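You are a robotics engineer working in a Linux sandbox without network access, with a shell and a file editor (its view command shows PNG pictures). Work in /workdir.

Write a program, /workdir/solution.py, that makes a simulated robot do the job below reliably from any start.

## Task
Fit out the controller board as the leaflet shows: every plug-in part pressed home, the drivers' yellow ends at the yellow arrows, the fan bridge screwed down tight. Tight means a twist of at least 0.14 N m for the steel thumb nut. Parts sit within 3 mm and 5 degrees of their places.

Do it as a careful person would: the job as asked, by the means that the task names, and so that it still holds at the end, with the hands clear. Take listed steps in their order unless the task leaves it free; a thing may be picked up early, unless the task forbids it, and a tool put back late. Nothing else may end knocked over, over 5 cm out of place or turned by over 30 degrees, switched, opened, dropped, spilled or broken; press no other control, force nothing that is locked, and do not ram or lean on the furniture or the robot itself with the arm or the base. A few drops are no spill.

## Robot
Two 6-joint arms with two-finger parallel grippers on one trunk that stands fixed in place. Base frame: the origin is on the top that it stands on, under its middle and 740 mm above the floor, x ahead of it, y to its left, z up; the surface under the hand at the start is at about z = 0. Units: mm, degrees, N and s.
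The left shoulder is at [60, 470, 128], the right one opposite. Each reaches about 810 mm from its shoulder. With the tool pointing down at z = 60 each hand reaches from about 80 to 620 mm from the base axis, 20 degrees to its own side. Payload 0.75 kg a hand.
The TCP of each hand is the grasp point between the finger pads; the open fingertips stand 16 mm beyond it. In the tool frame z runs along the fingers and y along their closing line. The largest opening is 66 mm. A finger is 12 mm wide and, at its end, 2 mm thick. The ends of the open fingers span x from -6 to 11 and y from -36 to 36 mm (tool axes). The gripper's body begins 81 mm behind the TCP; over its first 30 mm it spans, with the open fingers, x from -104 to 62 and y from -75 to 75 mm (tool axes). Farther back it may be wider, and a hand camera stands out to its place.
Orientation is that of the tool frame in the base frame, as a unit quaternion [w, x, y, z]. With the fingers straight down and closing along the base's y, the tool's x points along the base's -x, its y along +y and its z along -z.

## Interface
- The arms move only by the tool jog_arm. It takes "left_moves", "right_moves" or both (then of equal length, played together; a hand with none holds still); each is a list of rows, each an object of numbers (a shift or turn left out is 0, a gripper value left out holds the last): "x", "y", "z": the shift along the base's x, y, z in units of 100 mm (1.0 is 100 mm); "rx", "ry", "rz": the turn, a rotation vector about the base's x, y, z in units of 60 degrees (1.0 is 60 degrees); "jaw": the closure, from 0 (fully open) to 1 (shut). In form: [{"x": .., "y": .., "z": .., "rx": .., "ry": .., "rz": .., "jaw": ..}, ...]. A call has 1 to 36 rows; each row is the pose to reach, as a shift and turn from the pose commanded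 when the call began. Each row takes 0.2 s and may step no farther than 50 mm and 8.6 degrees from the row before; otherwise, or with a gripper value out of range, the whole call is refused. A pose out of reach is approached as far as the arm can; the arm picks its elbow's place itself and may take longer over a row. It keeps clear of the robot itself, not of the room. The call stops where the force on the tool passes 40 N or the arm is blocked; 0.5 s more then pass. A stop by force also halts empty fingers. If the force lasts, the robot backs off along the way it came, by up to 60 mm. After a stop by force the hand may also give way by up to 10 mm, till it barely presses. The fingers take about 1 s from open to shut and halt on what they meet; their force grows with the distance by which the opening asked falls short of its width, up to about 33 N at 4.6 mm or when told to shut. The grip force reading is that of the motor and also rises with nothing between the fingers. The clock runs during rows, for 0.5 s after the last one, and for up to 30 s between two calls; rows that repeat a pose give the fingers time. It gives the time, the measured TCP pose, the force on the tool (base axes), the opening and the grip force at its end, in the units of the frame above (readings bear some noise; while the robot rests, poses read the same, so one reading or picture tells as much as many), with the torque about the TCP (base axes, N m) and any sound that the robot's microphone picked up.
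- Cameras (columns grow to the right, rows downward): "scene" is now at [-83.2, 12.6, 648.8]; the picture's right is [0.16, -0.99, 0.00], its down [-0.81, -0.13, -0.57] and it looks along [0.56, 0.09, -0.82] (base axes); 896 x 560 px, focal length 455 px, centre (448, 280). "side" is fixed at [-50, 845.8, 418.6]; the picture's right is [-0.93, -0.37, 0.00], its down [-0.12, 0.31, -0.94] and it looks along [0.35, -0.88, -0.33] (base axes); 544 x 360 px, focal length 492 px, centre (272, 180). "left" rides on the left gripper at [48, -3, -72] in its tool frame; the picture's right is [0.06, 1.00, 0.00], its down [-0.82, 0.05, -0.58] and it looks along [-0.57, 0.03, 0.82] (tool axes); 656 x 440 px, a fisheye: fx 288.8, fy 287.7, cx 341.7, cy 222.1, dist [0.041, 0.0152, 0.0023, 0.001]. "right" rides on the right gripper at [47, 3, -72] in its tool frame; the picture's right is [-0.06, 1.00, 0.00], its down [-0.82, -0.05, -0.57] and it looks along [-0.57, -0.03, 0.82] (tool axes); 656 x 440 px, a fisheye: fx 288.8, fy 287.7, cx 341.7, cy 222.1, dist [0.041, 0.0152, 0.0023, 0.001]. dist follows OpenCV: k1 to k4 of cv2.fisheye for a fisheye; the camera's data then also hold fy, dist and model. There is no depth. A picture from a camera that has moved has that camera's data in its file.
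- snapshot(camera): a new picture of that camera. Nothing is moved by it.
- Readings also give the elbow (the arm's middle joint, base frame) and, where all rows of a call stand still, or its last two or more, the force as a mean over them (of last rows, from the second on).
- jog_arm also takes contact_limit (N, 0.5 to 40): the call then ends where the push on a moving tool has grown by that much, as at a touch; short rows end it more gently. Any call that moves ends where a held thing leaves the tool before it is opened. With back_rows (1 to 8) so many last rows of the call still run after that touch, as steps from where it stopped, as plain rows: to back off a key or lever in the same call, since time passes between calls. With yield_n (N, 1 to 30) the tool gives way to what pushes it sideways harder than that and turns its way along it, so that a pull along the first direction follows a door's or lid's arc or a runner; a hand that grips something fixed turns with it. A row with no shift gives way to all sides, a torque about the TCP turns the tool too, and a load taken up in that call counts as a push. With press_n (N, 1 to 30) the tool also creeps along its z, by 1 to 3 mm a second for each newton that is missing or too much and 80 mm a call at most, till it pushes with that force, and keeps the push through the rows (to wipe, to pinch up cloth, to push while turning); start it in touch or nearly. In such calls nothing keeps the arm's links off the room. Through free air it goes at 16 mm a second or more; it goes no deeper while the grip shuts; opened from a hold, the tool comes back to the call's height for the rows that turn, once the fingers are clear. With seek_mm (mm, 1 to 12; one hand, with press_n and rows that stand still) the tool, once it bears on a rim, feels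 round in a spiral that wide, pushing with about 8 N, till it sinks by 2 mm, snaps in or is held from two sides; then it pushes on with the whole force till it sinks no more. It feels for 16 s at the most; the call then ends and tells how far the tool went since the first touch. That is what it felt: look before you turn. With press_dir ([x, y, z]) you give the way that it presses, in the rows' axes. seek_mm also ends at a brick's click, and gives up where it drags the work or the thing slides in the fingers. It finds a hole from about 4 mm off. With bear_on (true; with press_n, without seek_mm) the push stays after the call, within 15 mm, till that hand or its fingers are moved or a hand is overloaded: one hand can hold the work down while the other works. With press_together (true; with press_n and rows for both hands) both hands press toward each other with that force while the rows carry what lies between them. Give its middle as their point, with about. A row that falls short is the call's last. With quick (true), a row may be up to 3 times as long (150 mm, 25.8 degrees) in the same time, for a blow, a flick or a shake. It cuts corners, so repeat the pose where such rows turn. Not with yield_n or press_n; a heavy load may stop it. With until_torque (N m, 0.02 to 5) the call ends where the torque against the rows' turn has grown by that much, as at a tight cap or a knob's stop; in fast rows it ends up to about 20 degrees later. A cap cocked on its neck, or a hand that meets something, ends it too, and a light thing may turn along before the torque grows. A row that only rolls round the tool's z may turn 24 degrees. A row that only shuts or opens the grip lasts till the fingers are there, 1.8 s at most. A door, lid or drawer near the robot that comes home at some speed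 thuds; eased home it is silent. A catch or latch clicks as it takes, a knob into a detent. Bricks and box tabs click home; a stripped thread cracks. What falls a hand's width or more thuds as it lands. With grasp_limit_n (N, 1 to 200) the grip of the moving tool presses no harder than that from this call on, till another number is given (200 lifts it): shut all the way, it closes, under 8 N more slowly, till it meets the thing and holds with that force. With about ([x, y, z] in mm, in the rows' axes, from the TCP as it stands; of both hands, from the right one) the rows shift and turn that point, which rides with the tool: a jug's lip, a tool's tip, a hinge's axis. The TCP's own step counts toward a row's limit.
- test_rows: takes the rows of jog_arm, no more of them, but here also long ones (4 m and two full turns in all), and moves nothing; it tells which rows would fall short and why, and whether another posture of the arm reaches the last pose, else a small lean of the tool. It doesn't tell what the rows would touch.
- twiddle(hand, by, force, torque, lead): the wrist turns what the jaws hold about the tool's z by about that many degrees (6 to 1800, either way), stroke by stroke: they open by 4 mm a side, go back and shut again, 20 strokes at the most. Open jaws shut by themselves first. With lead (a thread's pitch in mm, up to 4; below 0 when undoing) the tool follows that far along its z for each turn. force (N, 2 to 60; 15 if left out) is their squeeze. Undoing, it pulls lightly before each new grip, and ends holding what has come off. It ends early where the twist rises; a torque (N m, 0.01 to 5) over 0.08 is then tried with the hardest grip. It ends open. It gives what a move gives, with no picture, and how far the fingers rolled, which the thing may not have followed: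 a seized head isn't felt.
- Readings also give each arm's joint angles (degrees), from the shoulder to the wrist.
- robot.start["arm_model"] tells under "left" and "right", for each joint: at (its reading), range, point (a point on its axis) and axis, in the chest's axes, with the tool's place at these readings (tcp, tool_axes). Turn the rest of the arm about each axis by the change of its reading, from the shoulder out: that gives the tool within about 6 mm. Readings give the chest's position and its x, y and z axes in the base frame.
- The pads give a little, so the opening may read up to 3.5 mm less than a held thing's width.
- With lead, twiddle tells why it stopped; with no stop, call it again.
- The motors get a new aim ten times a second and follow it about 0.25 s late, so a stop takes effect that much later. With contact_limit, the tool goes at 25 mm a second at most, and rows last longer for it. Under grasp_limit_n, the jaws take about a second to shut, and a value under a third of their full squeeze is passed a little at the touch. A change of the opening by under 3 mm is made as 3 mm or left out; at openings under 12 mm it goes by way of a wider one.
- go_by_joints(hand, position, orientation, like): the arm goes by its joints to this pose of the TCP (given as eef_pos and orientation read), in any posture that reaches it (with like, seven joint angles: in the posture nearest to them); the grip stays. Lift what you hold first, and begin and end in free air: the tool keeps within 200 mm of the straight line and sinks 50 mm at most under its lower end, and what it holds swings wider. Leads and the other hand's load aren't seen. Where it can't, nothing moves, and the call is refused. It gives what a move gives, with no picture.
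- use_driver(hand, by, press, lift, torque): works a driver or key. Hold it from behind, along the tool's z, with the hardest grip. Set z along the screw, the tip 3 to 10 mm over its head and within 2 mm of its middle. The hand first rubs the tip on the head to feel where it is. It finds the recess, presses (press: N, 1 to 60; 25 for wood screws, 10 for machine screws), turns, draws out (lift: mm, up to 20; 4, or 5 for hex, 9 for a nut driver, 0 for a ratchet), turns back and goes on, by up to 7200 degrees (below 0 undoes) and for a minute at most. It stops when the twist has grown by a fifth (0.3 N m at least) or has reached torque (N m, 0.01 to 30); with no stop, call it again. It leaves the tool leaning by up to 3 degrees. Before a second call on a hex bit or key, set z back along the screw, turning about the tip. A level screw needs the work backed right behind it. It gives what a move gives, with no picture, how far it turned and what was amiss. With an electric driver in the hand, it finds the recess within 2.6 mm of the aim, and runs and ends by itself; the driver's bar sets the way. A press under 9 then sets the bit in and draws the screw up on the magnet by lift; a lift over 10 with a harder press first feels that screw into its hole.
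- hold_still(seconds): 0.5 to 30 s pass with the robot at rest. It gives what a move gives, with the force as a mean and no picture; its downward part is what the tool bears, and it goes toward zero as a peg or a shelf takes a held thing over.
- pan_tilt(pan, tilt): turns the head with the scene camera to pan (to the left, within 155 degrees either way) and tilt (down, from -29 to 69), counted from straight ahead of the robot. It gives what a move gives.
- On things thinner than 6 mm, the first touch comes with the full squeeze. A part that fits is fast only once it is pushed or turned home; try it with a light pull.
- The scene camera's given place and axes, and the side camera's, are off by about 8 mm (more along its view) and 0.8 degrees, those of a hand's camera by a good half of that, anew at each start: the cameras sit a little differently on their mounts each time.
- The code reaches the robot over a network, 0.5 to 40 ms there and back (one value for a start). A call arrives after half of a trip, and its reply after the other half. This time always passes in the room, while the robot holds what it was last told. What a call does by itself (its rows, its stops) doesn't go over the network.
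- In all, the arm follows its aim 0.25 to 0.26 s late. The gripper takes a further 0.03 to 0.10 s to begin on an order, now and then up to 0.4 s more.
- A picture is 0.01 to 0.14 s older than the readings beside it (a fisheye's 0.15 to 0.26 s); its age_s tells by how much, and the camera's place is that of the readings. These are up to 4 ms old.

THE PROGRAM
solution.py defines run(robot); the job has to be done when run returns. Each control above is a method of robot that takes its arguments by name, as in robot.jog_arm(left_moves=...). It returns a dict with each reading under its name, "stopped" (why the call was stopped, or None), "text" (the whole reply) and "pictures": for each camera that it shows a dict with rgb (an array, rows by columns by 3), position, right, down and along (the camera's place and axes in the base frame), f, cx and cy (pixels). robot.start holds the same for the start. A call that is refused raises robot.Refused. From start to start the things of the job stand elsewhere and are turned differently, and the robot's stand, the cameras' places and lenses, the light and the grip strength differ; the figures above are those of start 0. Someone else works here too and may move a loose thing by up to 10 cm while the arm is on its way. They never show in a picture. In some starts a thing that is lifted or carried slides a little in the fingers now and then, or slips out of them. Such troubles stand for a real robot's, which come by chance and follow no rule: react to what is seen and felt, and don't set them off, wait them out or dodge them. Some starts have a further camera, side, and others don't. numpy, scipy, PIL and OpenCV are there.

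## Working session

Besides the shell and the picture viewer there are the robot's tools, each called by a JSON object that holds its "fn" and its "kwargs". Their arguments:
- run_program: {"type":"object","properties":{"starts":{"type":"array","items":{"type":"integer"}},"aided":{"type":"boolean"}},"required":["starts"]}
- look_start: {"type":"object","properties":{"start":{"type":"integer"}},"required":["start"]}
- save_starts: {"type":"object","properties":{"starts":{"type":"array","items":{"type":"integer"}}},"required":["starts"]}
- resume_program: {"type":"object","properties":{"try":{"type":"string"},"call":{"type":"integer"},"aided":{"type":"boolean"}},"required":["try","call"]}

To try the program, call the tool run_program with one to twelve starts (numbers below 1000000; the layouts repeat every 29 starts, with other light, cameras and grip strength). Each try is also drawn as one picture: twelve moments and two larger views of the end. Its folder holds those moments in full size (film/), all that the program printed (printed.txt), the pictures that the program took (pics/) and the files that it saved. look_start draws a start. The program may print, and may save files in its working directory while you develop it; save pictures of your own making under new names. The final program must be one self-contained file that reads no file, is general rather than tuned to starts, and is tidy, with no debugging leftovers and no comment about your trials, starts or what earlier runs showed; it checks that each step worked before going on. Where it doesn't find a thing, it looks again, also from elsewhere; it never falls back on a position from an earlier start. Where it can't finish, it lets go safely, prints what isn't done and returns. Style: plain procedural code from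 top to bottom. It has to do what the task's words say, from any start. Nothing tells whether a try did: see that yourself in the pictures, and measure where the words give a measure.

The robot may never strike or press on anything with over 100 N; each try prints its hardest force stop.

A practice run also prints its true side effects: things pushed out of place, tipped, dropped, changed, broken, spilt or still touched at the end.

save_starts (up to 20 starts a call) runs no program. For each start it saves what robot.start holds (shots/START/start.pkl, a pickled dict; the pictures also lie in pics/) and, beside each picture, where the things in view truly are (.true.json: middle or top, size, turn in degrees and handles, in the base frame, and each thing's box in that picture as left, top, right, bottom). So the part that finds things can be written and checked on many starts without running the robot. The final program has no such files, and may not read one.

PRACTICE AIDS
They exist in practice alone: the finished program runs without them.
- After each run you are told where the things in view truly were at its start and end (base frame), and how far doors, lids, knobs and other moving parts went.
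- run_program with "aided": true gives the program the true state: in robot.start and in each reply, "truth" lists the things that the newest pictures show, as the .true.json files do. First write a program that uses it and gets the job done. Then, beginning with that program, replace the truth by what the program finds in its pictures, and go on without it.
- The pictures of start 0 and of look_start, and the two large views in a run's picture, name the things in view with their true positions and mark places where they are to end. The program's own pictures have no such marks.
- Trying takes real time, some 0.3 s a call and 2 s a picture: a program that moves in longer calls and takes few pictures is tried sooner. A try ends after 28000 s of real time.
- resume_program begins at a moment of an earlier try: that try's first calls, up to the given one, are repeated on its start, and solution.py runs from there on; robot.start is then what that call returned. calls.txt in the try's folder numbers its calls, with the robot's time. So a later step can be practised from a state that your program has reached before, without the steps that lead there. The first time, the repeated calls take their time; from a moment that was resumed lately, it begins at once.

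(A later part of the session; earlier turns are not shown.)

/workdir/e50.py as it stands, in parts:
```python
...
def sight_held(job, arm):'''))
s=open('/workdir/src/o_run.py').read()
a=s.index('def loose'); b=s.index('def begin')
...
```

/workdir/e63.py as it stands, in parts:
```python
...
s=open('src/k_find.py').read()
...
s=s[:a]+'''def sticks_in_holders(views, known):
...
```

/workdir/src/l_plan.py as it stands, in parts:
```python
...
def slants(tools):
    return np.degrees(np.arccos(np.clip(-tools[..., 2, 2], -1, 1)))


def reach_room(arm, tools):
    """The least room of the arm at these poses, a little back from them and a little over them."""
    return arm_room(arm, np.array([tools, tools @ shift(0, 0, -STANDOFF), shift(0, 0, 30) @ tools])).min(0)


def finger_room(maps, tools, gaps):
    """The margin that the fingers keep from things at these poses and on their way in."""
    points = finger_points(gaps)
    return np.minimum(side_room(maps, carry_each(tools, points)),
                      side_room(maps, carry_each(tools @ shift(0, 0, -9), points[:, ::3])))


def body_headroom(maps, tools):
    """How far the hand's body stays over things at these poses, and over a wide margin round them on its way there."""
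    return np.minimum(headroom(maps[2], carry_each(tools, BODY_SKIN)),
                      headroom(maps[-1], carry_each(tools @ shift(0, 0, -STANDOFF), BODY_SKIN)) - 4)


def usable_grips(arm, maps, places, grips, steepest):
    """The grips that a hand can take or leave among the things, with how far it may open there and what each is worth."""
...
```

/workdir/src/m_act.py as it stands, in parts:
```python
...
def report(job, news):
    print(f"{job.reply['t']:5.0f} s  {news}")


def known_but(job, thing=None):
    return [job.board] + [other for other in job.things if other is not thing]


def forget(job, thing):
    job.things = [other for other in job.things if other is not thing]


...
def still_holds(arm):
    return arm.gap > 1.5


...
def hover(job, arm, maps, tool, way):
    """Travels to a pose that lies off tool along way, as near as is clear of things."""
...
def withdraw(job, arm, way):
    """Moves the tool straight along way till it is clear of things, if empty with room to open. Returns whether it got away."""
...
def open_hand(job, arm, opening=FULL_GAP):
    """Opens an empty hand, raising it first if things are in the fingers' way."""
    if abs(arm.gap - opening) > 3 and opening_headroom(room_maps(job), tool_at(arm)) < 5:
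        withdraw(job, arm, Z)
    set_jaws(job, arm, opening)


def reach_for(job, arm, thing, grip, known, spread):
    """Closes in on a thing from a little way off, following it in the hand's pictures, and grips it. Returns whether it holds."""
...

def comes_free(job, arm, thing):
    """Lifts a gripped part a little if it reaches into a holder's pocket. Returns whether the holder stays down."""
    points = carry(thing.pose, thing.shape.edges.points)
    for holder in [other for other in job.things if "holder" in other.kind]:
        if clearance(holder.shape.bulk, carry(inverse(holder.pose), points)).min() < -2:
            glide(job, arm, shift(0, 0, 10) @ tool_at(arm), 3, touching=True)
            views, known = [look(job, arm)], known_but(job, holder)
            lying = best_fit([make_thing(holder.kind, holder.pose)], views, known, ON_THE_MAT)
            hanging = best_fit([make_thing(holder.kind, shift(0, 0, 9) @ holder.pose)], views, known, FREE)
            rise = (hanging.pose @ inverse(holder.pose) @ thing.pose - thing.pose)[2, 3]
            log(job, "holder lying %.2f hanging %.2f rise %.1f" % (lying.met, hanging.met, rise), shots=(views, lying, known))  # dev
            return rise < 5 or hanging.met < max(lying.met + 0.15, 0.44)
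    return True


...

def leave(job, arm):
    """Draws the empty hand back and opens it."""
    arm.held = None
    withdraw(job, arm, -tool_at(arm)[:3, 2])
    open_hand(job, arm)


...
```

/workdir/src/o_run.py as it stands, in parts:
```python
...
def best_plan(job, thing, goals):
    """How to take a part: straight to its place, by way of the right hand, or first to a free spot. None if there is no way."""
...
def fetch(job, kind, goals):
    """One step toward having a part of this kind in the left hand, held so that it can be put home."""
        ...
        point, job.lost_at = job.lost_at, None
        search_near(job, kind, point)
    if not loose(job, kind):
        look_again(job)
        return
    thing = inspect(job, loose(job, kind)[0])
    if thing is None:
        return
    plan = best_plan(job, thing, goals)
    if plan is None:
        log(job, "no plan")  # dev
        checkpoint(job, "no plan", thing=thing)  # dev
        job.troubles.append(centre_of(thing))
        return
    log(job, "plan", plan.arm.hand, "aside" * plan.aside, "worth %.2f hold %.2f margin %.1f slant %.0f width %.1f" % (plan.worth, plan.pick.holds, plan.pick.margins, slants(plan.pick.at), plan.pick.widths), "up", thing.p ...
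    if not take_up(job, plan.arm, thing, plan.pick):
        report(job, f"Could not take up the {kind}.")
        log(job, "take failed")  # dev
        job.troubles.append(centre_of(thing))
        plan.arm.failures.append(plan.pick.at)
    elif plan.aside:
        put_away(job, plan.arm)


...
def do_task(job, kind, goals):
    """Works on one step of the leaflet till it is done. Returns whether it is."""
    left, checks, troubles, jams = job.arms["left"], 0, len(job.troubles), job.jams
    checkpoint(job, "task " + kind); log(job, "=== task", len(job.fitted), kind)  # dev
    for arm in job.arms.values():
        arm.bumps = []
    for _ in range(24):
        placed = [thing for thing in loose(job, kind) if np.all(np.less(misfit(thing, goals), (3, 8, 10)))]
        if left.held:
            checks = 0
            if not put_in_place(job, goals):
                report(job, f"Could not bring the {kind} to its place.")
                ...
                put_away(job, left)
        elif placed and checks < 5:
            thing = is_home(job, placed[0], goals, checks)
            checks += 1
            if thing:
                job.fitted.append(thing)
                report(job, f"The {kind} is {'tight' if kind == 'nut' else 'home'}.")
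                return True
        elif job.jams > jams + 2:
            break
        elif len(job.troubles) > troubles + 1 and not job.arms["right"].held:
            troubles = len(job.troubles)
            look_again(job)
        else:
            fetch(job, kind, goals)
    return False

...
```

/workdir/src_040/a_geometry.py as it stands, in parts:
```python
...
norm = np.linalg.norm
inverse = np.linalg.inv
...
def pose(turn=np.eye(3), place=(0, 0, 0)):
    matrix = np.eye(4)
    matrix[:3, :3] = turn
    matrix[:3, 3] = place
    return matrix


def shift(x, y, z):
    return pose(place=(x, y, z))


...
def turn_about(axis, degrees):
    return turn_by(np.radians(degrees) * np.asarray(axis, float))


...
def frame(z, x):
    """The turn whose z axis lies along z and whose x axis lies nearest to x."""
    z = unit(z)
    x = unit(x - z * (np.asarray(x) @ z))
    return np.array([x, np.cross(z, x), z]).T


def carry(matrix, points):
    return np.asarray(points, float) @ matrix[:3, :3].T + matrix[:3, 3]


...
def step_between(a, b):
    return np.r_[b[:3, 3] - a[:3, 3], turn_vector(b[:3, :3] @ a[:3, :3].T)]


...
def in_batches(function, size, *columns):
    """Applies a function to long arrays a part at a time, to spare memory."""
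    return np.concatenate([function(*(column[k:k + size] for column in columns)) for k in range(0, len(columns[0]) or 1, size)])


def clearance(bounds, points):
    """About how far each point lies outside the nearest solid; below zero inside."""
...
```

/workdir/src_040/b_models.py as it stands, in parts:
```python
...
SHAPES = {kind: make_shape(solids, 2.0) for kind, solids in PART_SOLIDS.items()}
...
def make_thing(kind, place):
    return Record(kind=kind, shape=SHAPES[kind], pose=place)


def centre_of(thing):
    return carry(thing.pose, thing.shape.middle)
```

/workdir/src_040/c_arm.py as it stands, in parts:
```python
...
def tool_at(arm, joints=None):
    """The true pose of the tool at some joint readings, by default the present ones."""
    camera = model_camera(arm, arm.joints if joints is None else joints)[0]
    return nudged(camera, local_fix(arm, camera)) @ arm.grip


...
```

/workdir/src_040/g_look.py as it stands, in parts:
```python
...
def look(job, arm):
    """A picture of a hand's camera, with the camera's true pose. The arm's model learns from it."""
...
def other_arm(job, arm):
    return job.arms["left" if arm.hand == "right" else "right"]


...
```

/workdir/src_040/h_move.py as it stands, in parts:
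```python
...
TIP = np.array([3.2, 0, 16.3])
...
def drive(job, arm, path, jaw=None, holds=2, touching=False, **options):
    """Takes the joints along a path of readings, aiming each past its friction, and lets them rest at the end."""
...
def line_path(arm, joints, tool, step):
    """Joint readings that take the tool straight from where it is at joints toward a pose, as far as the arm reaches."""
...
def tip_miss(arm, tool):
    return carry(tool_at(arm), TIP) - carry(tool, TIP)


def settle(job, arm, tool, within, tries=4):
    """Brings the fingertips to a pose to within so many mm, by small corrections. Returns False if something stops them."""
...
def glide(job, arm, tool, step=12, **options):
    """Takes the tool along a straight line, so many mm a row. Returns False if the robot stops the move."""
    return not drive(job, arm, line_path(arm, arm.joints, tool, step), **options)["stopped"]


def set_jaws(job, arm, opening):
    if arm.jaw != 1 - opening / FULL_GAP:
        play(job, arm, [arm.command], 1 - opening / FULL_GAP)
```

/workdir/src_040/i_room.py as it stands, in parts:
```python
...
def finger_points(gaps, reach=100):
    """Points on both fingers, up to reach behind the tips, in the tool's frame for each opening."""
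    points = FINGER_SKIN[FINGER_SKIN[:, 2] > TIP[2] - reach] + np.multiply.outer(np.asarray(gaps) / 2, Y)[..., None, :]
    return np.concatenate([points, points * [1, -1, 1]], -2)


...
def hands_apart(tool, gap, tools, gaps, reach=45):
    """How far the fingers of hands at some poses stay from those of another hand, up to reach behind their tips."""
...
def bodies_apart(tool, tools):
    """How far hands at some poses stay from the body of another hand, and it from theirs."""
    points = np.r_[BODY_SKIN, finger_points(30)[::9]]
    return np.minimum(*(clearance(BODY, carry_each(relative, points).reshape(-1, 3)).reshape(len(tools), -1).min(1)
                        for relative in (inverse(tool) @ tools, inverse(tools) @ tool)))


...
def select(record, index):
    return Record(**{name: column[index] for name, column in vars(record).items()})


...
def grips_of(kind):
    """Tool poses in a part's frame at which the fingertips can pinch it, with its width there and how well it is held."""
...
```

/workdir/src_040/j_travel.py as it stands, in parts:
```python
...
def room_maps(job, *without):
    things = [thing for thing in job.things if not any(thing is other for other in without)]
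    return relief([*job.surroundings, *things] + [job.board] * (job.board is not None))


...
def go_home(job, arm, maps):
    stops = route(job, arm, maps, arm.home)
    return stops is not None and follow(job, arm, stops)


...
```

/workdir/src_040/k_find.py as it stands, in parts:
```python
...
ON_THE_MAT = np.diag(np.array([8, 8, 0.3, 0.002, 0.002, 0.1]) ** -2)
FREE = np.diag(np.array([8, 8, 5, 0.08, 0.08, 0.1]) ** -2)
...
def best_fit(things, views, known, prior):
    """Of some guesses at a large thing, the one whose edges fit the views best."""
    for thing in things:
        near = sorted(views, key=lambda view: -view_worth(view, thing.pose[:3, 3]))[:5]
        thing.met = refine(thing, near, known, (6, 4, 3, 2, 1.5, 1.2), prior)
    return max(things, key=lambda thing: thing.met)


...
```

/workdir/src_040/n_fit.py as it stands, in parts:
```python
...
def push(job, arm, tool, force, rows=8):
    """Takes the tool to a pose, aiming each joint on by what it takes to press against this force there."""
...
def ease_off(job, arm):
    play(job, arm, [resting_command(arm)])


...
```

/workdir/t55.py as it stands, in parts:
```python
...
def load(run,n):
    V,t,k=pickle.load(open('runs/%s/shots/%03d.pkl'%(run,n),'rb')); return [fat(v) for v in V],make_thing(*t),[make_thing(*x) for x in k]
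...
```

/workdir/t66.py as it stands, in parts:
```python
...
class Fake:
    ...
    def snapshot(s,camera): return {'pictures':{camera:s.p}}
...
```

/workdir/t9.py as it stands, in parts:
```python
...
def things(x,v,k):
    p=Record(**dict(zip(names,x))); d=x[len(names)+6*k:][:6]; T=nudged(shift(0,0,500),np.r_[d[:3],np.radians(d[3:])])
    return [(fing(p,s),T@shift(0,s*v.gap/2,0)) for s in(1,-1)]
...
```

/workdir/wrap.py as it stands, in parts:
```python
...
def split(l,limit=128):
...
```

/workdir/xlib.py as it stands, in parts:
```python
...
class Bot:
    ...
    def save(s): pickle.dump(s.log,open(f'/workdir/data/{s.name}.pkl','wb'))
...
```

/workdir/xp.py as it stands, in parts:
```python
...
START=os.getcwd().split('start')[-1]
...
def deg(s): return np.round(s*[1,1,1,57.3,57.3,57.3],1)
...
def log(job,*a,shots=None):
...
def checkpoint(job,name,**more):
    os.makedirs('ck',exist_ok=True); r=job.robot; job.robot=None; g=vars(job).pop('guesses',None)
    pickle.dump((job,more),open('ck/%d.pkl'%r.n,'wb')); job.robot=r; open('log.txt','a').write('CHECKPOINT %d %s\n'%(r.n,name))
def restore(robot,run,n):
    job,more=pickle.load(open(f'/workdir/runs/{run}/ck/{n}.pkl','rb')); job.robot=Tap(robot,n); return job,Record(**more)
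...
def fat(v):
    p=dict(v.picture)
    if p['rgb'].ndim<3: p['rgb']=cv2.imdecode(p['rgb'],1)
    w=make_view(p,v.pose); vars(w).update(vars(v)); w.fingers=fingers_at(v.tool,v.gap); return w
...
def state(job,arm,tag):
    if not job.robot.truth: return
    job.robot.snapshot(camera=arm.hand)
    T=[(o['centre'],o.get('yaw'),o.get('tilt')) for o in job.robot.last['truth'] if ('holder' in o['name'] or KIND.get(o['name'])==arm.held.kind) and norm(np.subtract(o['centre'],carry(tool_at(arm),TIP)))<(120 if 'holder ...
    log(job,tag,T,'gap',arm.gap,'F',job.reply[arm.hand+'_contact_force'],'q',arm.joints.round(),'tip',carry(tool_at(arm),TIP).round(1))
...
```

```bash
cd /workdir && cat > t91.py <<'EOF'
from xp import *
import collections
for f in sorted(glob.glob('runs/03[0-38]_*/shots/*.pkl')):
    pass
seen=collections.defaultdict(set)
for d in sorted(glob.glob('runs/03[018]_*')):
    try: L=open(d+'/log.txt').read().split('\n')
    except FileNotFoundError: continue
    for i,l in enumerate(L):
        if ' inspect ' in l and '#' in l and i+1<len(L) and ' plan ' in L[i+1]:
            n=int(l.split('#')[-1])
            try: views,(kind,p),known=pickle.load(open(f'{d}/shots/{n:03d}.pkl','rb'))
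            except Exception: continue
            if kind=='memory stick': continue
            pts=carry(p,SHAPES[kind].edges.points)
            for k,h in known:
                if 'holder' in k:
                    c=clearance(SHAPES[k].bulk,carry(inverse(h),pts)).min()
                    if c<-1.2: seen[(int(d.split('start')[1])%29,kind,k)].add(round(float(c),1))
for k in sorted(seen): print(k,sorted(seen[k]))
EOF
timeout 100 python3 t91.py
```

```text
(2, 'driver', 'driver holder') [-2.8, -2.6, -2.5]
(3, 'driver', 'driver holder') [-2.5, -2.4]
(5, 'driver', 'driver holder') [-2.6]
(5, 'relay', 'plug holder') [-3.8, -3.7, -3.5, -3.2]
(8, 'driver', 'driver holder') [-2.6, -2.5]
(9, 'driver', 'driver holder') [-2.6]
(10, 'driver', 'driver holder') [-2.5]
(11, 'driver', 'driver holder') [-2.9, -2.7]
(11, 'orange plug', 'plug holder') [-3.9]
(12, 'driver', 'driver holder') [-2.5]
(13, 'driver', 'driver holder') [-2.4]
(15, 'driver', 'driver holder') [-2.7, -2.6]
(21, 'blue fuse', 'plug holder') [-4.1, -4.0, -3.9, -3.8, -3.6, -1.7]
(21, 'driver', 'driver holder') [-2.6]
(21, 'orange plug', 'plug holder') [-1.7]
(23, 'driver', 'driver holder') [-2.8, -2.4]
(23, 'green plug', 'plug holder') [-4.1]
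(24, 'driver', 'driver holder') [-2.8]
(26, 'driver', 'driver holder') [-2.3]
```

```bash
cd /workdir && python3 - <<'EOF'
def sub(p,a,b):
    t=open(p).read(); assert t.count(a)==1,(p,a,t.count(a)); open(p,'w').write(t.replace(a,b))
p='/workdir/src/l_plan.py'
open(p,'a').write('''

def holder_of(job, thing):
    """The holder into whose pockets a part reaches, or None."""
    points = carry(thing.pose, thing.shape.edges.points)
    return next((other for other in job.things if "holder" in other.kind
                 and clearance(other.shape.bulk, carry(inverse(other.pose), points)).min() < -2), None)


def pressing_poses(arm, maps, holder, point):
    """Poses in which a shut hand presses on a holder's plate, with the share of its push that holds against a pull at point."""
    plate = holder.shape.firm[0].upper.max(0)
    spots = np.array([(x, y, plate[2]) for x in range(-72, 73, 12) for y in range(-36, 37, 9)])
    pulled = carry(inverse(holder.pose), point)
    shares = np.min([(plate + side * spots)[:, :2] / (plate + side * pulled)[:2] for side in (1, -1)], (0, 2))
    spots, shares = carry(holder.pose, spots[np.argsort(-shares)[:50]]), -np.sort(-shares)[:50]
    outward = np.degrees(np.arctan2(point[1] - arm.shoulder[1], point[0] - arm.shoulder[0]))
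    turns = [turn_about(Z, outward + heading) @ turn_about(Y, -slant) @ frame(-Z, X) @ turn_about(Z, roll)
             for heading in (-45, 0, 45) for slant in (24, 33, 42) for roll in (0, 90, 180, 270)]
    presses = Record(at=np.array([pose(turn, spot - turn @ TIP - Z * ((finger_points(0) - TIP) @ turn[2]).min())
                                  for turn in turns for spot in spots]), shares=np.tile(shares, len(turns)))
    presses = select(presses, reach_room(arm, presses.at) > 5)
    if len(presses.shares):
        rooms = in_batches(lambda tools: np.minimum(finger_room(maps, shift(0, 0, 1.5) @ tools, 0) - 2,
                                                    body_headroom(maps, tools) - 4), 100, presses.at)
        presses = select(presses, rooms > 0)
    return presses


def pulling_plan(job, thing):
    """How one hand can pull a part that is stuck in a holder while the other holds that down, or None."""
    holder, maps, grips, plans = holder_of(job, thing), room_maps(job, thing), grips_of(thing.kind), []
    for arm in job.arms.values() if holder else ():
        presses = pressing_poses(other_arm(job, arm), room_maps(job), holder, centre_of(thing))
        picks = usable_grips(arm, maps, thing.pose, select(grips, grips.holds > 0.8), 50)
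        for index in np.unique(picks.tools[:, :3, :3].round(1), axis=0, return_index=True)[1] if len(presses.shares) else ():
            pick = select(picks, index)
            apart = np.minimum(*(bodies_apart(shift(0, 0, rise) @ pick.at, presses.at) for rise in (0, 25)))
            worths = np.where(apart > 20, pick.worths + 2 * presses.shares + 0.01 * np.minimum(apart, 40), -np.inf)
            best = np.argsort(-worths)[:12]
            best = best[(apart[best] > 20) & (hands_apart(pick.at, pick.widths, presses.at[best], np.zeros(len(best)), 100) > 15)]
            plans += [Record(worth=worths[k], arm=arm, pick=pick, aside=False, press=presses.at[k]) for k in best[:1]]
    return max(plans, key=lambda plan: plan.worth, default=None)
''')
p='/workdir/src/m_act.py'
t=open(p).read()
a=t.index('def comes_free('); b=t.index('def leave(')
t=t[:a]+'''def raised_poses(holder, point, rise):
    """The poses that a holder may have when it is raised at a point: level, or resting on one of its far edges."""
    places, point = [shift(0, 0, rise) @ holder.pose], carry(inverse(holder.pose), point)
    for way in (-np.copysign(1, point[0]) * X, -np.copysign(1, point[1]) * Y):
        edge = way * np.max(holder.shape.corners @ way)
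        tilt = pose(turn_about(np.cross(Z, way), np.degrees(rise / ((edge - point) @ way))))
        places.append(holder.pose @ shift(*edge) @ tilt @ shift(*-edge))
    return places


def comes_free(job, arm, thing):
    """Lifts a gripped part a little if it reaches into a holder's pocket. Returns whether the holder stays down."""
    holder, first = holder_of(job, thing), tool_at(arm)
    if holder is None:
        return True
    for height in (10, 15):
        glide(job, arm, shift(0, 0, height) @ first, 3, touching=True)
        views, known = [look(job, arm)], known_but(job, holder)
        lying = best_fit([make_thing(holder.kind, holder.pose)], views, known, ON_THE_MAT)
        raised = raised_poses(holder, centre_of(thing), tip_miss(arm, first)[2])
        hanging = best_fit([make_thing(holder.kind, place) for place in raised], views, known, FREE)
        rise = (hanging.pose @ inverse(holder.pose) @ thing.pose - thing.pose)[2, 3]
        log(job, "holder lying %.2f hanging %.2f rise %.1f of %.1f" % (lying.met, hanging.met, rise, tip_miss(arm, first)[2]), shots=(views, hanging, known))  # dev
        if rise > 5 and hanging.met > max(lying.met + 0.15, 0.44):
            return False
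        if lying.met > 0.5 and tip_miss(arm, first)[2] > 6:
            break
    return True


def wiggle(job, arm, thing, gripped, rise):
    """Rocks a gripped part in the plane of its pins, drawing it toward a pose so many mm over the one where it was gripped."""
    path, axis = [arm.joints], X if "fuse" in thing.kind else Y
    for angle in (12, -12, 12, -12, 0):
        place = shift(0, 0, rise) @ thing.pose @ pose(turn_about(axis, angle))
        path += line_path(arm, path[-1], place @ inverse(thing.pose) @ gripped, 4)
    return not drive(job, arm, path[1:], touching=True)["stopped"] and still_holds(arm)


def pull_out(job, arm, thing, press):
    """Wiggles a gripped part out while the other hand holds its holder down, in the pose press. Returns whether it came."""
    helper, maps, gripped, free = other_arm(job, arm), room_maps(job), tool_at(arm), False
    open_hand(job, helper, 0)
    if hover(job, helper, maps, press, -press[:3, 2]):
        look(job, helper)
        if glide(job, helper, shift(0, 0, 4) @ press, 8) and settle(job, helper, shift(0, 0, 4) @ press, 1.5, 2):
            glide(job, helper, press, 1.5, touching=True)
            push(job, helper, press, 26 * Z)
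            pressing = tool_at(helper)
            state(job, arm, "pressing %s %s" % (tip_miss(helper, press), job.reply[helper.hand + "_contact_force"]))  # dev
            for rise in (8, 14, 20, 26, 26, 26, 26, 26):
                if free or not wiggle(job, arm, thing, gripped, rise):
                    break
                free = tip_miss(arm, gripped)[2] > 12 and tip_miss(helper, pressing)[2] < 3
                state(job, arm, "wiggled %d %s %s %s" % (rise, tip_miss(arm, gripped), tip_miss(helper, pressing), job.reply[helper.hand + "_contact_force"]))  # dev
            ease_off(job, helper)
        withdraw(job, helper, -press[:3, 2])
    go_home(job, helper, maps)
    open_hand(job, helper)
    return free


def take_up(job, arm, thing, grip, press=None):
    """Lifts a thing with this grip, the other hand holding its holder down if press is given. Returns whether the hand has it."""
    tool = thing.pose @ grip.tools
    open_hand(job, arm)
    if not hover(job, arm, room_maps(job), tool, -tool[:3, 2]):
        return False
    if reach_for(job, arm, thing, grip, known_but(job, thing), (0.6, 0.015)):
        forget(job, thing)
        gripped = tool_at(arm)
        if not (comes_free(job, arm, thing) if press is None else pull_out(job, arm, thing, press)):
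            job.jams.append(centre_of(thing))
            report(job, f"The {thing.kind} is stuck in its holder.")
        elif withdraw(job, arm, Z) and still_holds(arm):
            return True
        log(job, "lift failed", arm.gap)  # dev
        if still_holds(arm):
            glide(job, arm, gripped, 4, touching=True)
            set_jaws(job, arm, grip.openings)
        job.things.append(thing)
    leave(job, arm)
    return False


'''+t[b:]
open(p,'w').write(t)
p='/workdir/src/o_run.py'
sub(p,'''    plan = best_plan(job, thing, goals)
''','''    stuck = any(norm(centre_of(thing) - spot) < 12 for spot in job.jams)
    plan = (stuck and pulling_plan(job, thing)) or best_plan(job, thing, goals)
''')
sub(p,"take_up(job, plan.arm, thing, plan.pick):",'take_up(job, plan.arm, thing, plan.pick, getattr(plan, "press", None)):')
sub(p,"len(job.troubles), job.jams\n","len(job.troubles), len(job.jams)\n")
sub(p,"job.jams > jams + 2","len(job.jams) > jams + 2")
sub(p,"jams=0","jams=[]")
EOF
cat > solution.py <<'EOF'
import sys; sys.path.insert(0,'/workdir')
from xp import *
def run(robot):
    n={'26':85,'63':86}[START]; job,m=restore(robot,'032_start'+START,n); arm=job.arms[m.hand]; holder=m.holder; thing=m.thing
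    for a in job.arms.values(): a.bumps=[]
    job.jams=[]; job.lost_at=None; job.phantoms=[]
    job.robot.snapshot(camera='left')
    set_jaws(job,arm,23); leave(job,arm)
    goals=next(g for k,g in job.tasks if k==thing.kind)
    for k in range(3):
        fetch(job,thing.kind,goals); checkpoint(job,'fetched')
        for a in job.arms.values():
            if a.held: state(job,a,'FREE'); return
EOF
timeout 100 python3 - <<'EOF'
import sys; sys.path.insert(0,'/workdir')
from xp import *
for st,n in ((26,85),(63,86)):
    job,more=pickle.load(open(f'/workdir/runs/032_start{st}/ck/{n}.pkl','rb')); m=Record(**more)
    t0=time.time(); plan=pulling_plan(job,m.thing)
    print(st,round(time.time()-t0,1),plan and (plan.arm.hand,plan.worth,'slant',slants(plan.pick.at),'hold',plan.pick.holds,'worth',plan.pick.worths,'closing',plan.pick.tools[:3,1],'press',carry(plan.press,TIP),slants(plan.press),bodies_apart(plan.pick.at,plan.press[None])))
EOF
```

```text
Traceback (most recent call last):
  File "<stdin>", line 5, in <module>
  File "/workdir/src/l_plan.py", line 206, in pulling_plan
    presses = pressing_poses(other_arm(job, arm), room_maps(job), holder, centre_of(thing))
  File "/workdir/src/l_plan.py", line 196, in pressing_poses
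    rooms = in_batches(lambda tools: np.minimum(finger_room(maps, shift(0, 0, 1.5) @ tools, 0) - 2,
                                                body_headroom(maps, tools) - 4), 100, presses.at)
  File "/workdir/src/a_geometry.py", line 133, in in_batches
    return np.concatenate([function(*(column[k:k + size] for column in columns)) for k in range(0, len(columns[0]) or 1, size)])
                           ~~~~~~~~^^^^^^^^^^^^^^^^^^^^^^^^^^^^^^^^^^^^^^^^^^^^^
  File "/workdir/src/l_plan.py", line 196, in <lambda>
    rooms = in_batches(lambda tools: np.minimum(finger_room(maps, shift(0, 0, 1.5) @ tools, 0) - 2,
                                                ~~~~~~~~~~~^^^^^^^^^^^^^^^^^^^^^^^^^^^^^^^^^^^
  File "/workdir/src/l_plan.py", line 26, in finger_room
    side_room(maps, carry_each(tools @ shift(0, 0, -9), points[:, ::3])))
                    ~~~~~~~~~~^^^^^^^^^^^^^^^^^^^^^^^^^^^^^^^^^^^^^^^^^
  File "/workdir/src/i_room.py", line 43, in carry_each
    return points @ np.swapaxes(poses[..., :3, :3], -1, -2) + poses[..., None, :3, 3]
           ~~~~~~~^~~~~~~~~~~~~~~~~~~~~~~~~~~~~~~~~~~~~~~~~
ValueError: matmul: Input operand 1 has a mismatch in its core dimension 0, with gufunc signature (n?,k),(k,m?)->(n?,m?) (size 3 is different from 1)
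```

```bash
cd /workdir && python3 - <<'EOF'
p='/workdir/src/l_plan.py'; t=open(p).read()
a=t.index("    presses = select(presses, reach_room(arm, presses.at) > 5)"); b=t.index("def pulling_plan")
t=t[:a]+'''    presses = select(presses, reach_room(arm, presses.at) > 5)
    presses = select(presses, in_batches(functools.partial(body_headroom, maps), 200, presses.at) > 4)
    return select(presses, in_batches(functools.partial(finger_room, maps), 100, shift(0, 0, 1.5) @ presses.at,
                                      np.zeros(len(presses.at))) > 2)


'''+t[b:]
open(p,'w').write(t)
EOF
cat > t92.py <<'EOF'
from xp import *
for st,n in ((26,85),(63,86)):
    job,more=pickle.load(open(f'/workdir/runs/032_start{st}/ck/{n}.pkl','rb')); m=Record(**more)
    for a in job.arms.values():
        P=pressing_poses(a,room_maps(job),m.holder,centre_of(m.thing)); print(a.hand,len(P.shares),P.shares.max(initial=0))
    t0=time.time(); plan=pulling_plan(job,m.thing)
    print(st,round(time.time()-t0,1),plan and (plan.arm.hand,plan.worth,'slant',slants(plan.pick.at),'hold',plan.pick.holds,'worth',plan.pick.worths,'closing',plan.pick.tools[:3,1],'press',carry(plan.press,TIP),slants(plan.press),bodies_apart(plan.pick.at,plan.press[None])))
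EOF
timeout 100 python3 t92.py
```

```text
left 259 0.7706219826739367
right 0 0.0
26 2.6 None
left 192 0.8303520115216358
right 123 0.8059653912454059
63 2.9 ('right', np.float64(2.4992201749733156), 'slant', np.float64(46.027464441987256), 'hold', np.float64(1.0), 'worth', np.float64(1.1629159455398863), 'closing', array([0., 1., 0.]), 'press', array([362.53,  25.82,   6.89]), np.float64(42.000000000063636), array([44.03], dtype=float32))
```

{"fn": "resume_program", "kwargs": {"try": "032_start63", "call": 86, "aided": true}}

```text
start 63: the program ran to its end; ended at 157 s after 34 calls; force stops 0; side effects: ctl relay is still touched; picture: runs/049_start63/film.png
truly, at the start (base frame, mm): fan bridge middle [460.0, 165.0, 23.0], turned -99.0 degrees; stepper driver middle [227.0, 372.0, 18.0], turned -85.0 degrees; stepper driver middle [170.0, 298.0, 14.0], turned -52.0 degrees; stepper driver middle [478.0, 347.0, 12.0], turned 15.0 degrees; stepper driver middle [309.0, 315.0, 14.0], turned 58.0 degrees; red fuse middle [182.0, -30.0, 3.0], turned 163.0 degrees; blue fuse middle [386.0, 263.0, 3.0], turned 136.0 degrees; grey relay middle [441.0, -4.0, 24.0], turned -4.0 degrees; memory stick middle [343.0, -25.0, 28.0], turned -94.0 degrees; green terminal plug middle [197.0, 98.0, 6.0], turned -35.0 degrees; orange terminal plug middle [392.0, 0.0, 12.0], turned 79.0 degrees; black terminal plug middle [447.0, 41.0, 11.0], turned 58.0 degrees; steel thumb nut middle [130.0, 197.0, 7.0], turned -54.0 degrees; steel thumb nut middle [403.0, 339.0, 7.0], turned 177.0 degrees; red scrap tray middle [295.0, 472.0, 12.0], turned -90.0 degrees; motor pinion middle [280.0, 595.0, 60.0], turned to 0.0 degrees (shut 0.0, open 360.0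)
truly, at the end (base frame, mm): fan bridge middle [460.0, 165.0, 23.0], turned -99.0 degrees; stepper driver middle [227.0, 372.0, 18.0], turned -85.0 degrees; stepper driver middle [170.0, 298.0, 14.0], turned -52.0 degrees; stepper driver middle [478.0, 347.0, 12.0], turned 15.0 degrees; stepper driver middle [309.0, 315.0, 14.0], turned 58.0 degrees; red fuse middle [182.0, -30.0, 3.0], turned 163.0 degrees; blue fuse middle [386.0, 263.0, 3.0], turned 136.0 degrees; grey relay middle [439.0, 2.0, 49.0], turned -3.0 degrees; memory stick middle [340.0, -19.0, 52.0], turned -93.0 degrees; green terminal plug middle [197.0, 98.0, 6.0], turned -35.0 degrees; orange terminal plug middle [390.0, 7.0, 37.0], turned 79.0 degrees; black terminal plug middle [444.0, 48.0, 38.0], turned -107.0 degrees; steel thumb nut middle [130.0, 197.0, 7.0], turned -54.0 degrees; steel thumb nut middle [403.0, 339.0, 7.0], turned 177.0 degrees; plug holder middle [364.0, 6.0, 32.0], turned -93.0 degrees; bridge rest middle [460.0, 165.0, 6.0], turned -99.0 degrees
truly, parts that move: motor pinion turns from 0 (shut) to 360 (open) degrees: 0 at the start, 0 to 0 on the way, 0 at the end
```

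{"fn": "resume_program", "kwargs": {"try": "032_start26", "call": 85, "aided": true}}

```text
start 26: the program ran to its end; ended at 228 s after 89 calls; force stops 0; side effects: ctl driver is still touched; picture: runs/050_start26/film.png
truly, at the start (base frame, mm): fan bridge middle [454.0, 146.0, 23.0], turned -100.0 degrees; stepper driver middle [289.0, 333.0, 19.0], turned -90.0 degrees; stepper driver middle [164.0, 281.0, 12.0], turned 100.0 degrees; stepper driver middle [314.0, 412.0, 10.0], turned 94.0 degrees; stepper driver middle [435.0, 264.0, 12.0], turned -60.0 degrees; red fuse middle [89.0, 33.0, 3.0], turned 164.0 degrees; blue fuse middle [458.0, 12.0, 3.0], turned 106.0 degrees; grey relay middle [127.0, 190.0, 8.0], turned -14.0 degrees; memory stick middle [268.0, -34.0, 28.0], turned -90.0 degrees; green terminal plug middle [295.0, 40.0, 12.0], turned 53.0 degrees; orange terminal plug middle [297.0, -17.0, 12.0], turned 135.0 degrees; black terminal plug middle [464.0, -80.0, 5.0], turned -58.0 degrees; steel thumb nut middle [70.0, 320.0, 7.0], turned 148.0 degrees; steel thumb nut middle [210.0, 215.0, 9.0], turned 156.0 degrees; black thumb nut middle [280.0, 630.0, 94.0], turned -90.0 degrees; motor pinion middle [280.0, 595.0, 60.0], turned to 0.0 degrees (shut 0.0, open 360.0)
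truly, at the end (base frame, mm): fan bridge middle [454.0, 146.0, 23.0], turned -100.0 degrees; stepper driver middle [289.0, 332.0, 19.0], turned -90.0 degrees; stepper driver middle [155.0, 30.0, 54.0], turned -90.0 degrees; stepper driver middle [314.0, 412.0, 10.0], turned 94.0 degrees; stepper driver middle [435.0, 264.0, 12.0], turned -60.0 degrees; red fuse middle [89.0, 33.0, 3.0], turned 164.0 degrees; blue fuse middle [458.0, 12.0, 3.0], turned 106.0 degrees; grey relay middle [127.0, 190.0, 8.0], turned -14.0 degrees; memory stick middle [268.0, -34.0, 28.0], turned -90.0 degrees; green terminal plug middle [295.0, 40.0, 12.0], turned 53.0 degrees; orange terminal plug middle [297.0, -17.0, 12.0], turned 135.0 degrees; black terminal plug middle [464.0, -80.0, 5.0], turned -58.0 degrees; steel thumb nut middle [70.0, 320.0, 7.0], turned 148.0 degrees; steel thumb nut middle [210.0, 215.0, 9.0], turned 156.0 degrees; plug holder middle [290.0, -8.0, 8.0], turned -90.0 degrees; yellow towel middle [247.0, -194.0, 19.0], its own corners [[304.0, -247.0, 1.0], [344.0, -173.0, 1.0], [125.0, -161.0, 1.0], [178.0, -324.0, 1.0]], 27% lying open
truly, parts that move: motor pinion turns from 0 (shut) to 360 (open) degrees: 0 at the start, 0 to 0 on the way, 0 at the end
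  149 s  The driver is stuck in its holder.
  156 s  Could not take up the driver.
```

```bash
cd /workdir && cp solution.py exp_pull.py.txt && cp good_040.py.txt solution.py; for r in $(ls -d runs/049* runs/050*); do echo "== $r"; cut -c1-260 $r/log.txt; cat $r/printed.txt | tail -8; done
```

```text
== runs/049_start63
131/101/3 inspect relay trust 0.25 met 0.66 ok #1
131/101/5 plan left  worth 2.29 hold 1.00 margin 3.0 slant 15 width 15.2 up [0.02 0.   1.  ] 
140/106/5 reach left 11 met 0.63 [ 0.1 -0.1 -0.   0.  -0.1 -0.3] fix [ 0.   0.2 -0.1 -0.1 -0.  -0. ] #2
147/112/5 reach left 0 met 0.70 [ 0.2 -0.   0.5 -0.1  0.1 -0.8] fix [-0.2  0.   0.4 -0.  -0.1  0. ] #3
150/113/5 at grip [-0.11 -0.02 -0.3 ] gap 24.3 F [-0.1, -0.3, -0.6] 
150/114/5 shut 14.4 of 15.2 
152/116/5 holder lying 0.43 hanging 0.40 rise 5.8 of 4.2 #4
154/118/6 holder lying 0.17 hanging 0.33 rise 9.4 of 7.1 #5
CHECKPOINT 119 fetched
157/120/6 FREE [([439.0, 2.0, 49.0], -3.0, 2), ([364.0, 6.0, 32.0], -93.0, 2)] gap 14.4 F [0.2, -0.7, -4.4] q [  56.  -26.   28.  -13.   82. -127.] tip [433.4  -0.1  44.7] 
== runs/050_start26
127/98/3 inspect driver trust 0.49 met 0.61 ok #1
127/98/6 plan left  worth 2.50 hold 1.00 margin 3.0 slant 1 width 12.7 up [ 0.01 -0.    1.  ] 
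133/101/6 reach left 11 met 0.64 [-0.1  0.2  0.2  0.5  0.7  0.5] fix [ 0.  -0.2  0.1  0.   0.   0.4] #2
140/107/6 reach left 0 met 0.63 [-0.5  0.1  1.  -0.1  0.7  0.2] fix [-0.1 -0.3  0.2 -0.   0.1 -0.1] #3
146/111/6 at grip [-0.53  0.23  0.75] gap 21.6 F [-0.8, 1.4, -0.3] 
147/112/6 shut 11.8 of 12.7 
149/114/6 holder lying 0.30 hanging 0.69 rise 8.2 of 8.4 #4
149/114/6 lift failed 11.8 
156/118/6 take failed 
CHECKPOINT 118 fetched
166/127/7 inspect driver trust 0.62 met 0.68 ok #5
166/127/10 plan left aside worth 1.07 hold 0.77 margin 3.0 slant 0 width 15.2 up [ 0. -0. -1.] 
170/130/10 reach left 11 met 0.70 [-0.   0.1  0.  -0.  -0.1  0.2] fix [ 0.1  0.   0.3 -0.1  0.1 -0. ] #6
175/134/10 reach left 0 met 0.75 [-0.   0.1 -0.1 -0.3  0.3  0. ] fix [-0.1 -0.2  0.  -0.1 -0.   0. ] #7
178/136/10 at grip [ 0.28  0.18 -0.21] gap 24.2 F [-1.7, 3.2, -1.1] 
179/137/10 shut 14.4 of 15.2 
189/143/10 lay down [159.95  28.    17.  ] up [ 0.  0. -1.] slant 0 [-0.15 -0.2   1.83] 
CHECKPOINT 146 fetched
205/157/12 inspect driver trust 0.51 met 0.61 ok #8
205/157/13 plan right  worth 1.92 hold 0.77 margin 3.0 slant 1 width 20.4 up [ 0.   -0.01 -1.  ] 
210/160/13 reach right 11 met 0.67 [ 0.1  0.1 -0.1 -0.3 -0.2 -0.2] fix [ 0.5 -0.1  0.6 -0.   0.   0.2] #9
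217/166/13 reach right 0 met 0.68 [ 0.1  0.1 -0.2 -0.1 -0.1 -0.5] fix [ 0.6  0.1  0.3 -0.1 -0.1  0.1] #10
224/171/14 at grip [-0.59  0.17  0.13] gap 29.0 F [-0.3, -5.2, -1.0] 
225/172/14 shut 19.4 of 20.4 
CHECKPOINT 173 fetched
228/174/14 FREE [([155.0, 30.0, 54.0], -90.0, 180)] gap 19.4 F [1.5, 1.2, -0.4] q [-80. -41.  53.   4.  81.   8.] tip [159.2  31.3  56.7] 
  149 s  The driver is stuck in its holder.
  156 s  Could not take up the driver.
```

```bash
cd /workdir && python3 -c "
from PIL import Image
import glob
f=sorted(glob.glob('runs/049_start63/pics/*_left.png'),key=lambda s:int(s.split('/')[-1].split('_')[0]))[-4:]
print(f)
W=Image.new('RGB',(656*2,440*2))
for i,n in enumerate(f): W.paste(Image.open(n),(656*(i%2),440*(i//2)))
W.save('/tmp/w2.png')
"
cat > t93.py <<'EOF'
from xp import *
for n in (3,4,5):
    views,(kind,p),known=pickle.load(open(f'runs/049_start63/shots/{n:03d}.pkl','rb'))
    v=fat(views[0]); K=[make_thing(k,q) for k,q in known if k!='plug holder']
    if n==3: h=[q for k,q in known if k=='plug holder'][0]
    for name,pr,pl in (('lying',ON_THE_MAT,h),('free',FREE,h),('free+5',FREE,shift(0,0,5)@h),('free+9',FREE,shift(0,0,9)@h),('free+13',FREE,shift(0,0,13)@h)):
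        t=best_fit([make_thing('plug holder',pl)],[v],K,pr); print(n,name,'%.2f'%t.met,deg(step_between(h,t.pose)),v.located,v.tool[:3,3])
EOF
timeout 60 python3 t93.py; sed -n 1,60p src/e_edges.py | head -90; grep -n "^def refine" -A22 src/f_search.py
```

```text
['runs/049_start63/pics/132_left.png', 'runs/049_start63/pics/137_left.png', 'runs/049_start63/pics/139_left.png', 'runs/049_start63/pics/141_left.png']
3 lying 0.53 [ 0.2  0.8  0.1  0.1 -0.1  0.4] True [425.78  -2.95  44.87]
3 free 0.52 [ 0.2  0.9  0.1  0.4 -0.1  0.3] True [425.78  -2.95  44.87]
3 free+5 0.35 [ 0.1  0.5  1.8 -0.1  1.8  0.1] True [425.78  -2.95  44.87]
3 free+9 0.17 [ 0.6  0.1 10.7  2.4 -2.   0.1] True [425.78  -2.95  44.87]
3 free+13 0.17 [ 0.9 -1.  13.7  0.7 -3.5  0. ] True [425.78  -2.95  44.87]
4 lying 0.43 [ 0.3  1.7  1.  -0.   0.2  0.1] True [428.51  -2.15  39.32]
4 free 0.41 [ 0.3  1.6  0.9  0.2  0.3 -0. ] True [428.51  -2.15  39.32]
4 free+5 0.37 [ 0.8  1.2  4.3  0.7 -1.6 -0.2] True [428.51  -2.15  39.32]
4 free+9 0.21 [ 0.7  0.5  9.4  0.3 -1.3  0.2] True [428.51  -2.15  39.32]
4 free+13 0.25 [ 0.5 -0.6 12.6 -1.7  0.7  0.5] True [428.51  -2.15  39.32]
5 lying 0.17 [-0.8  1.  -0.7 -0.1 -0.1 -0.5] True [427.29  -1.66  42.26]
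5 free 0.25 [-1.3  0.4 -1.5 -2.7  0.2  0.2] True [427.29  -1.66  42.26]
5 free+5 0.30 [-0.6  1.3  4.5  1.3  0.  -0.8] True [427.29  -1.66  42.26]
5 free+9 0.33 [-0.2  1.9  7.5  1.1 -1.7 -0.6] True [427.29  -1.66  42.26]
5 free+13 0.22 [-1.2 -0.2 11.1 -3.9  2.6  0.3] True [427.29  -1.66  42.26]


# ---------------------------------------------------------------- matching the edges of shapes with pictures

PIXELS_PER_RADIAN = 290.0


def trace(things, eye, rays):
    """What unit rays from the eye meet first, the mat at the latest: range, thing (-1: mat), paint and normal."""
    hits = Record(ranges=np.minimum(eye[2] / np.maximum(-rays[:, 2], 1e-3), 2000), things=np.full(len(rays), -1),
                  paints=np.zeros(len(rays), int), normals=np.tile(Z, (len(rays), 1)))
    for index, thing in enumerate(things):
        turn, shape = thing.pose[:3, :3], thing.shape
        local_eye = (eye - thing.pose[:3, 3]) @ turn
        offset = turn @ (shape.middle - local_eye)
        along = rays @ offset
        near = np.nonzero(offset @ offset - along * np.abs(along) < shape.radius ** 2)[0]
        if len(near):
            ranges, solids, faces = cast(shape.seen, local_eye, rays[near] @ turn)
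            first = ranges < hits.ranges[near] + 1.5 * (hits.things[near] < 0)
            near, solids, faces = near[first], solids[first], faces[first]
            hits.ranges[near], hits.things[near], hits.paints[near] = ranges[first], index, shape.paints[solids]
            hits.normals[near] = shape.seen.planes[solids, faces, :3] @ turn.T
    return hits


def visible_edges(view, thing, others):
    """The edge samples of a thing that a view should show, and the change of tone expected across each."""
    eye, edges = view.pose[:3, 3], thing.shape.edges
    planes = thing.shape.seen.planes[edges.solids[:, None], edges.faces]
    facing = planes[..., :3] @ carry(inverse(thing.pose), eye) > planes[..., 3]
    points = carry(thing.pose, edges.points)
    inside = sample(view.valid, pixels_of(view, points)) > 0.99
    index = np.nonzero(inside & np.where(edges.rounded, facing.sum(1) == 1, facing.any(1)))[0]
    rays, tangents = points[index] - eye, edges.tangents[index] @ thing.pose[:3, :3].T
    ranges = norm(rays, axis=1)
    across = np.cross(rays / ranges[:, None], tangents)
    spans = norm(across, axis=1) * edges.lengths[index] * PIXELS_PER_RADIAN / ranges
    across = unit(across)
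    side = across * ranges[:, None] * 0.9 / PIXELS_PER_RADIAN
    hits = trace([thing, *others, *view.fingers], eye, unit(np.r_[rays - side, rays + side]))
    own, paints = hits.things.reshape(2, -1) == 0, hits.paints.reshape(2, -1)
    normals, depths = hits.normals.reshape(2, -1, 3), hits.ranges.reshape(2, -1) - ranges
    slack = 0.3 + 1.2 * ranges / PIXELS_PER_RADIAN / np.maximum(0.2, np.abs(np.sum(normals * unit(rays), 2)))
    tones = np.sqrt(PAINT_COLOURS[paints] * (0.75 + 0.25 * normals[..., 2:]))
    seen = (own & (np.abs(depths) < slack)).any(0) & (depths > -slack).all(0) & (spans > 0.7)
    seen &= (paints[0] != paints[1]) | (np.sum(normals[0] * normals[1], 1) < 0.85) | (depths.max(0) > 4)
    return Record(index=index[seen], points=edges.points[index[seen]], across=across[seen], spans=spans[seen],
                  changes=(tones[1] - tones[0])[seen] * ~SHINY[paints[:, seen]].any(0)[:, None],
                  paints=paints[:, seen], own=own[:, seen])


def edge_terms(view, place, edges, reach):
    """Looks for each edge up to reach pixels to both sides of where a thing at this place would show it.

    Returns how far off each was found, its weight, and how a nudge of the thing moves it."""
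    eye, points = view.pose[:3, 3], carry(place, edges.points)
    sizes = norm(points - eye, axis=1, keepdims=True) / PIXELS_PER_RADIAN
    across = unit(edges.across - unit(points - eye) * np.sum(edges.across * unit(points - eye), 1, keepdims=True))
    middle = pixels_of(view, points)
192:def refine(thing, views, known, reaches=(3, 2, 1.5, 1.2), prior=np.diag(np.repeat([3, 0.15], 3) ** -2.0), anchor=None):
193-    """Moves a thing till its edges meet those in the views. Returns the share of its edges that were met."""
194-    first = thing.pose if anchor is None else anchor
195-    for number, reach in enumerate(reaches):
196-        if number % 2 == 0:
197-            seen = [visible_edges(view, thing, known) for view in views]
198-        matrix, pull = prior, prior @ step_between(thing.pose, first)
199-        met = total = 0
200-        for view, edges in zip(views, seen):
201-            if len(edges.index):
202-                misses, weights, moves = edge_terms(view, thing.pose, edges, reach)
203-                weights = weights * thing.shape.boldness[edges.index]
204-                met += np.sum(weights * tapered(misses, 1.5))
205-                total += np.sum(np.minimum(edges.spans, 6) / 6 * thing.shape.boldness[edges.index])
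206-                weighted = moves.T * weights * tapered(misses, 1.2 * reach) / 0.5 ** 2
207-                matrix, pull = matrix + weighted @ moves, pull + weighted @ misses
208-        thing.pose = nudged(thing.pose, np.linalg.solve(matrix, pull))
209-    thing.certainty = matrix
210-    return FAINTNESS.get(thing.kind, 1) * met / max(total, 1)
211-
212-
213-def exact_score(thing, patches):
214-    """The evidence of the colours for a thing, in mm2 a view, from drawing it into the patches."""
```

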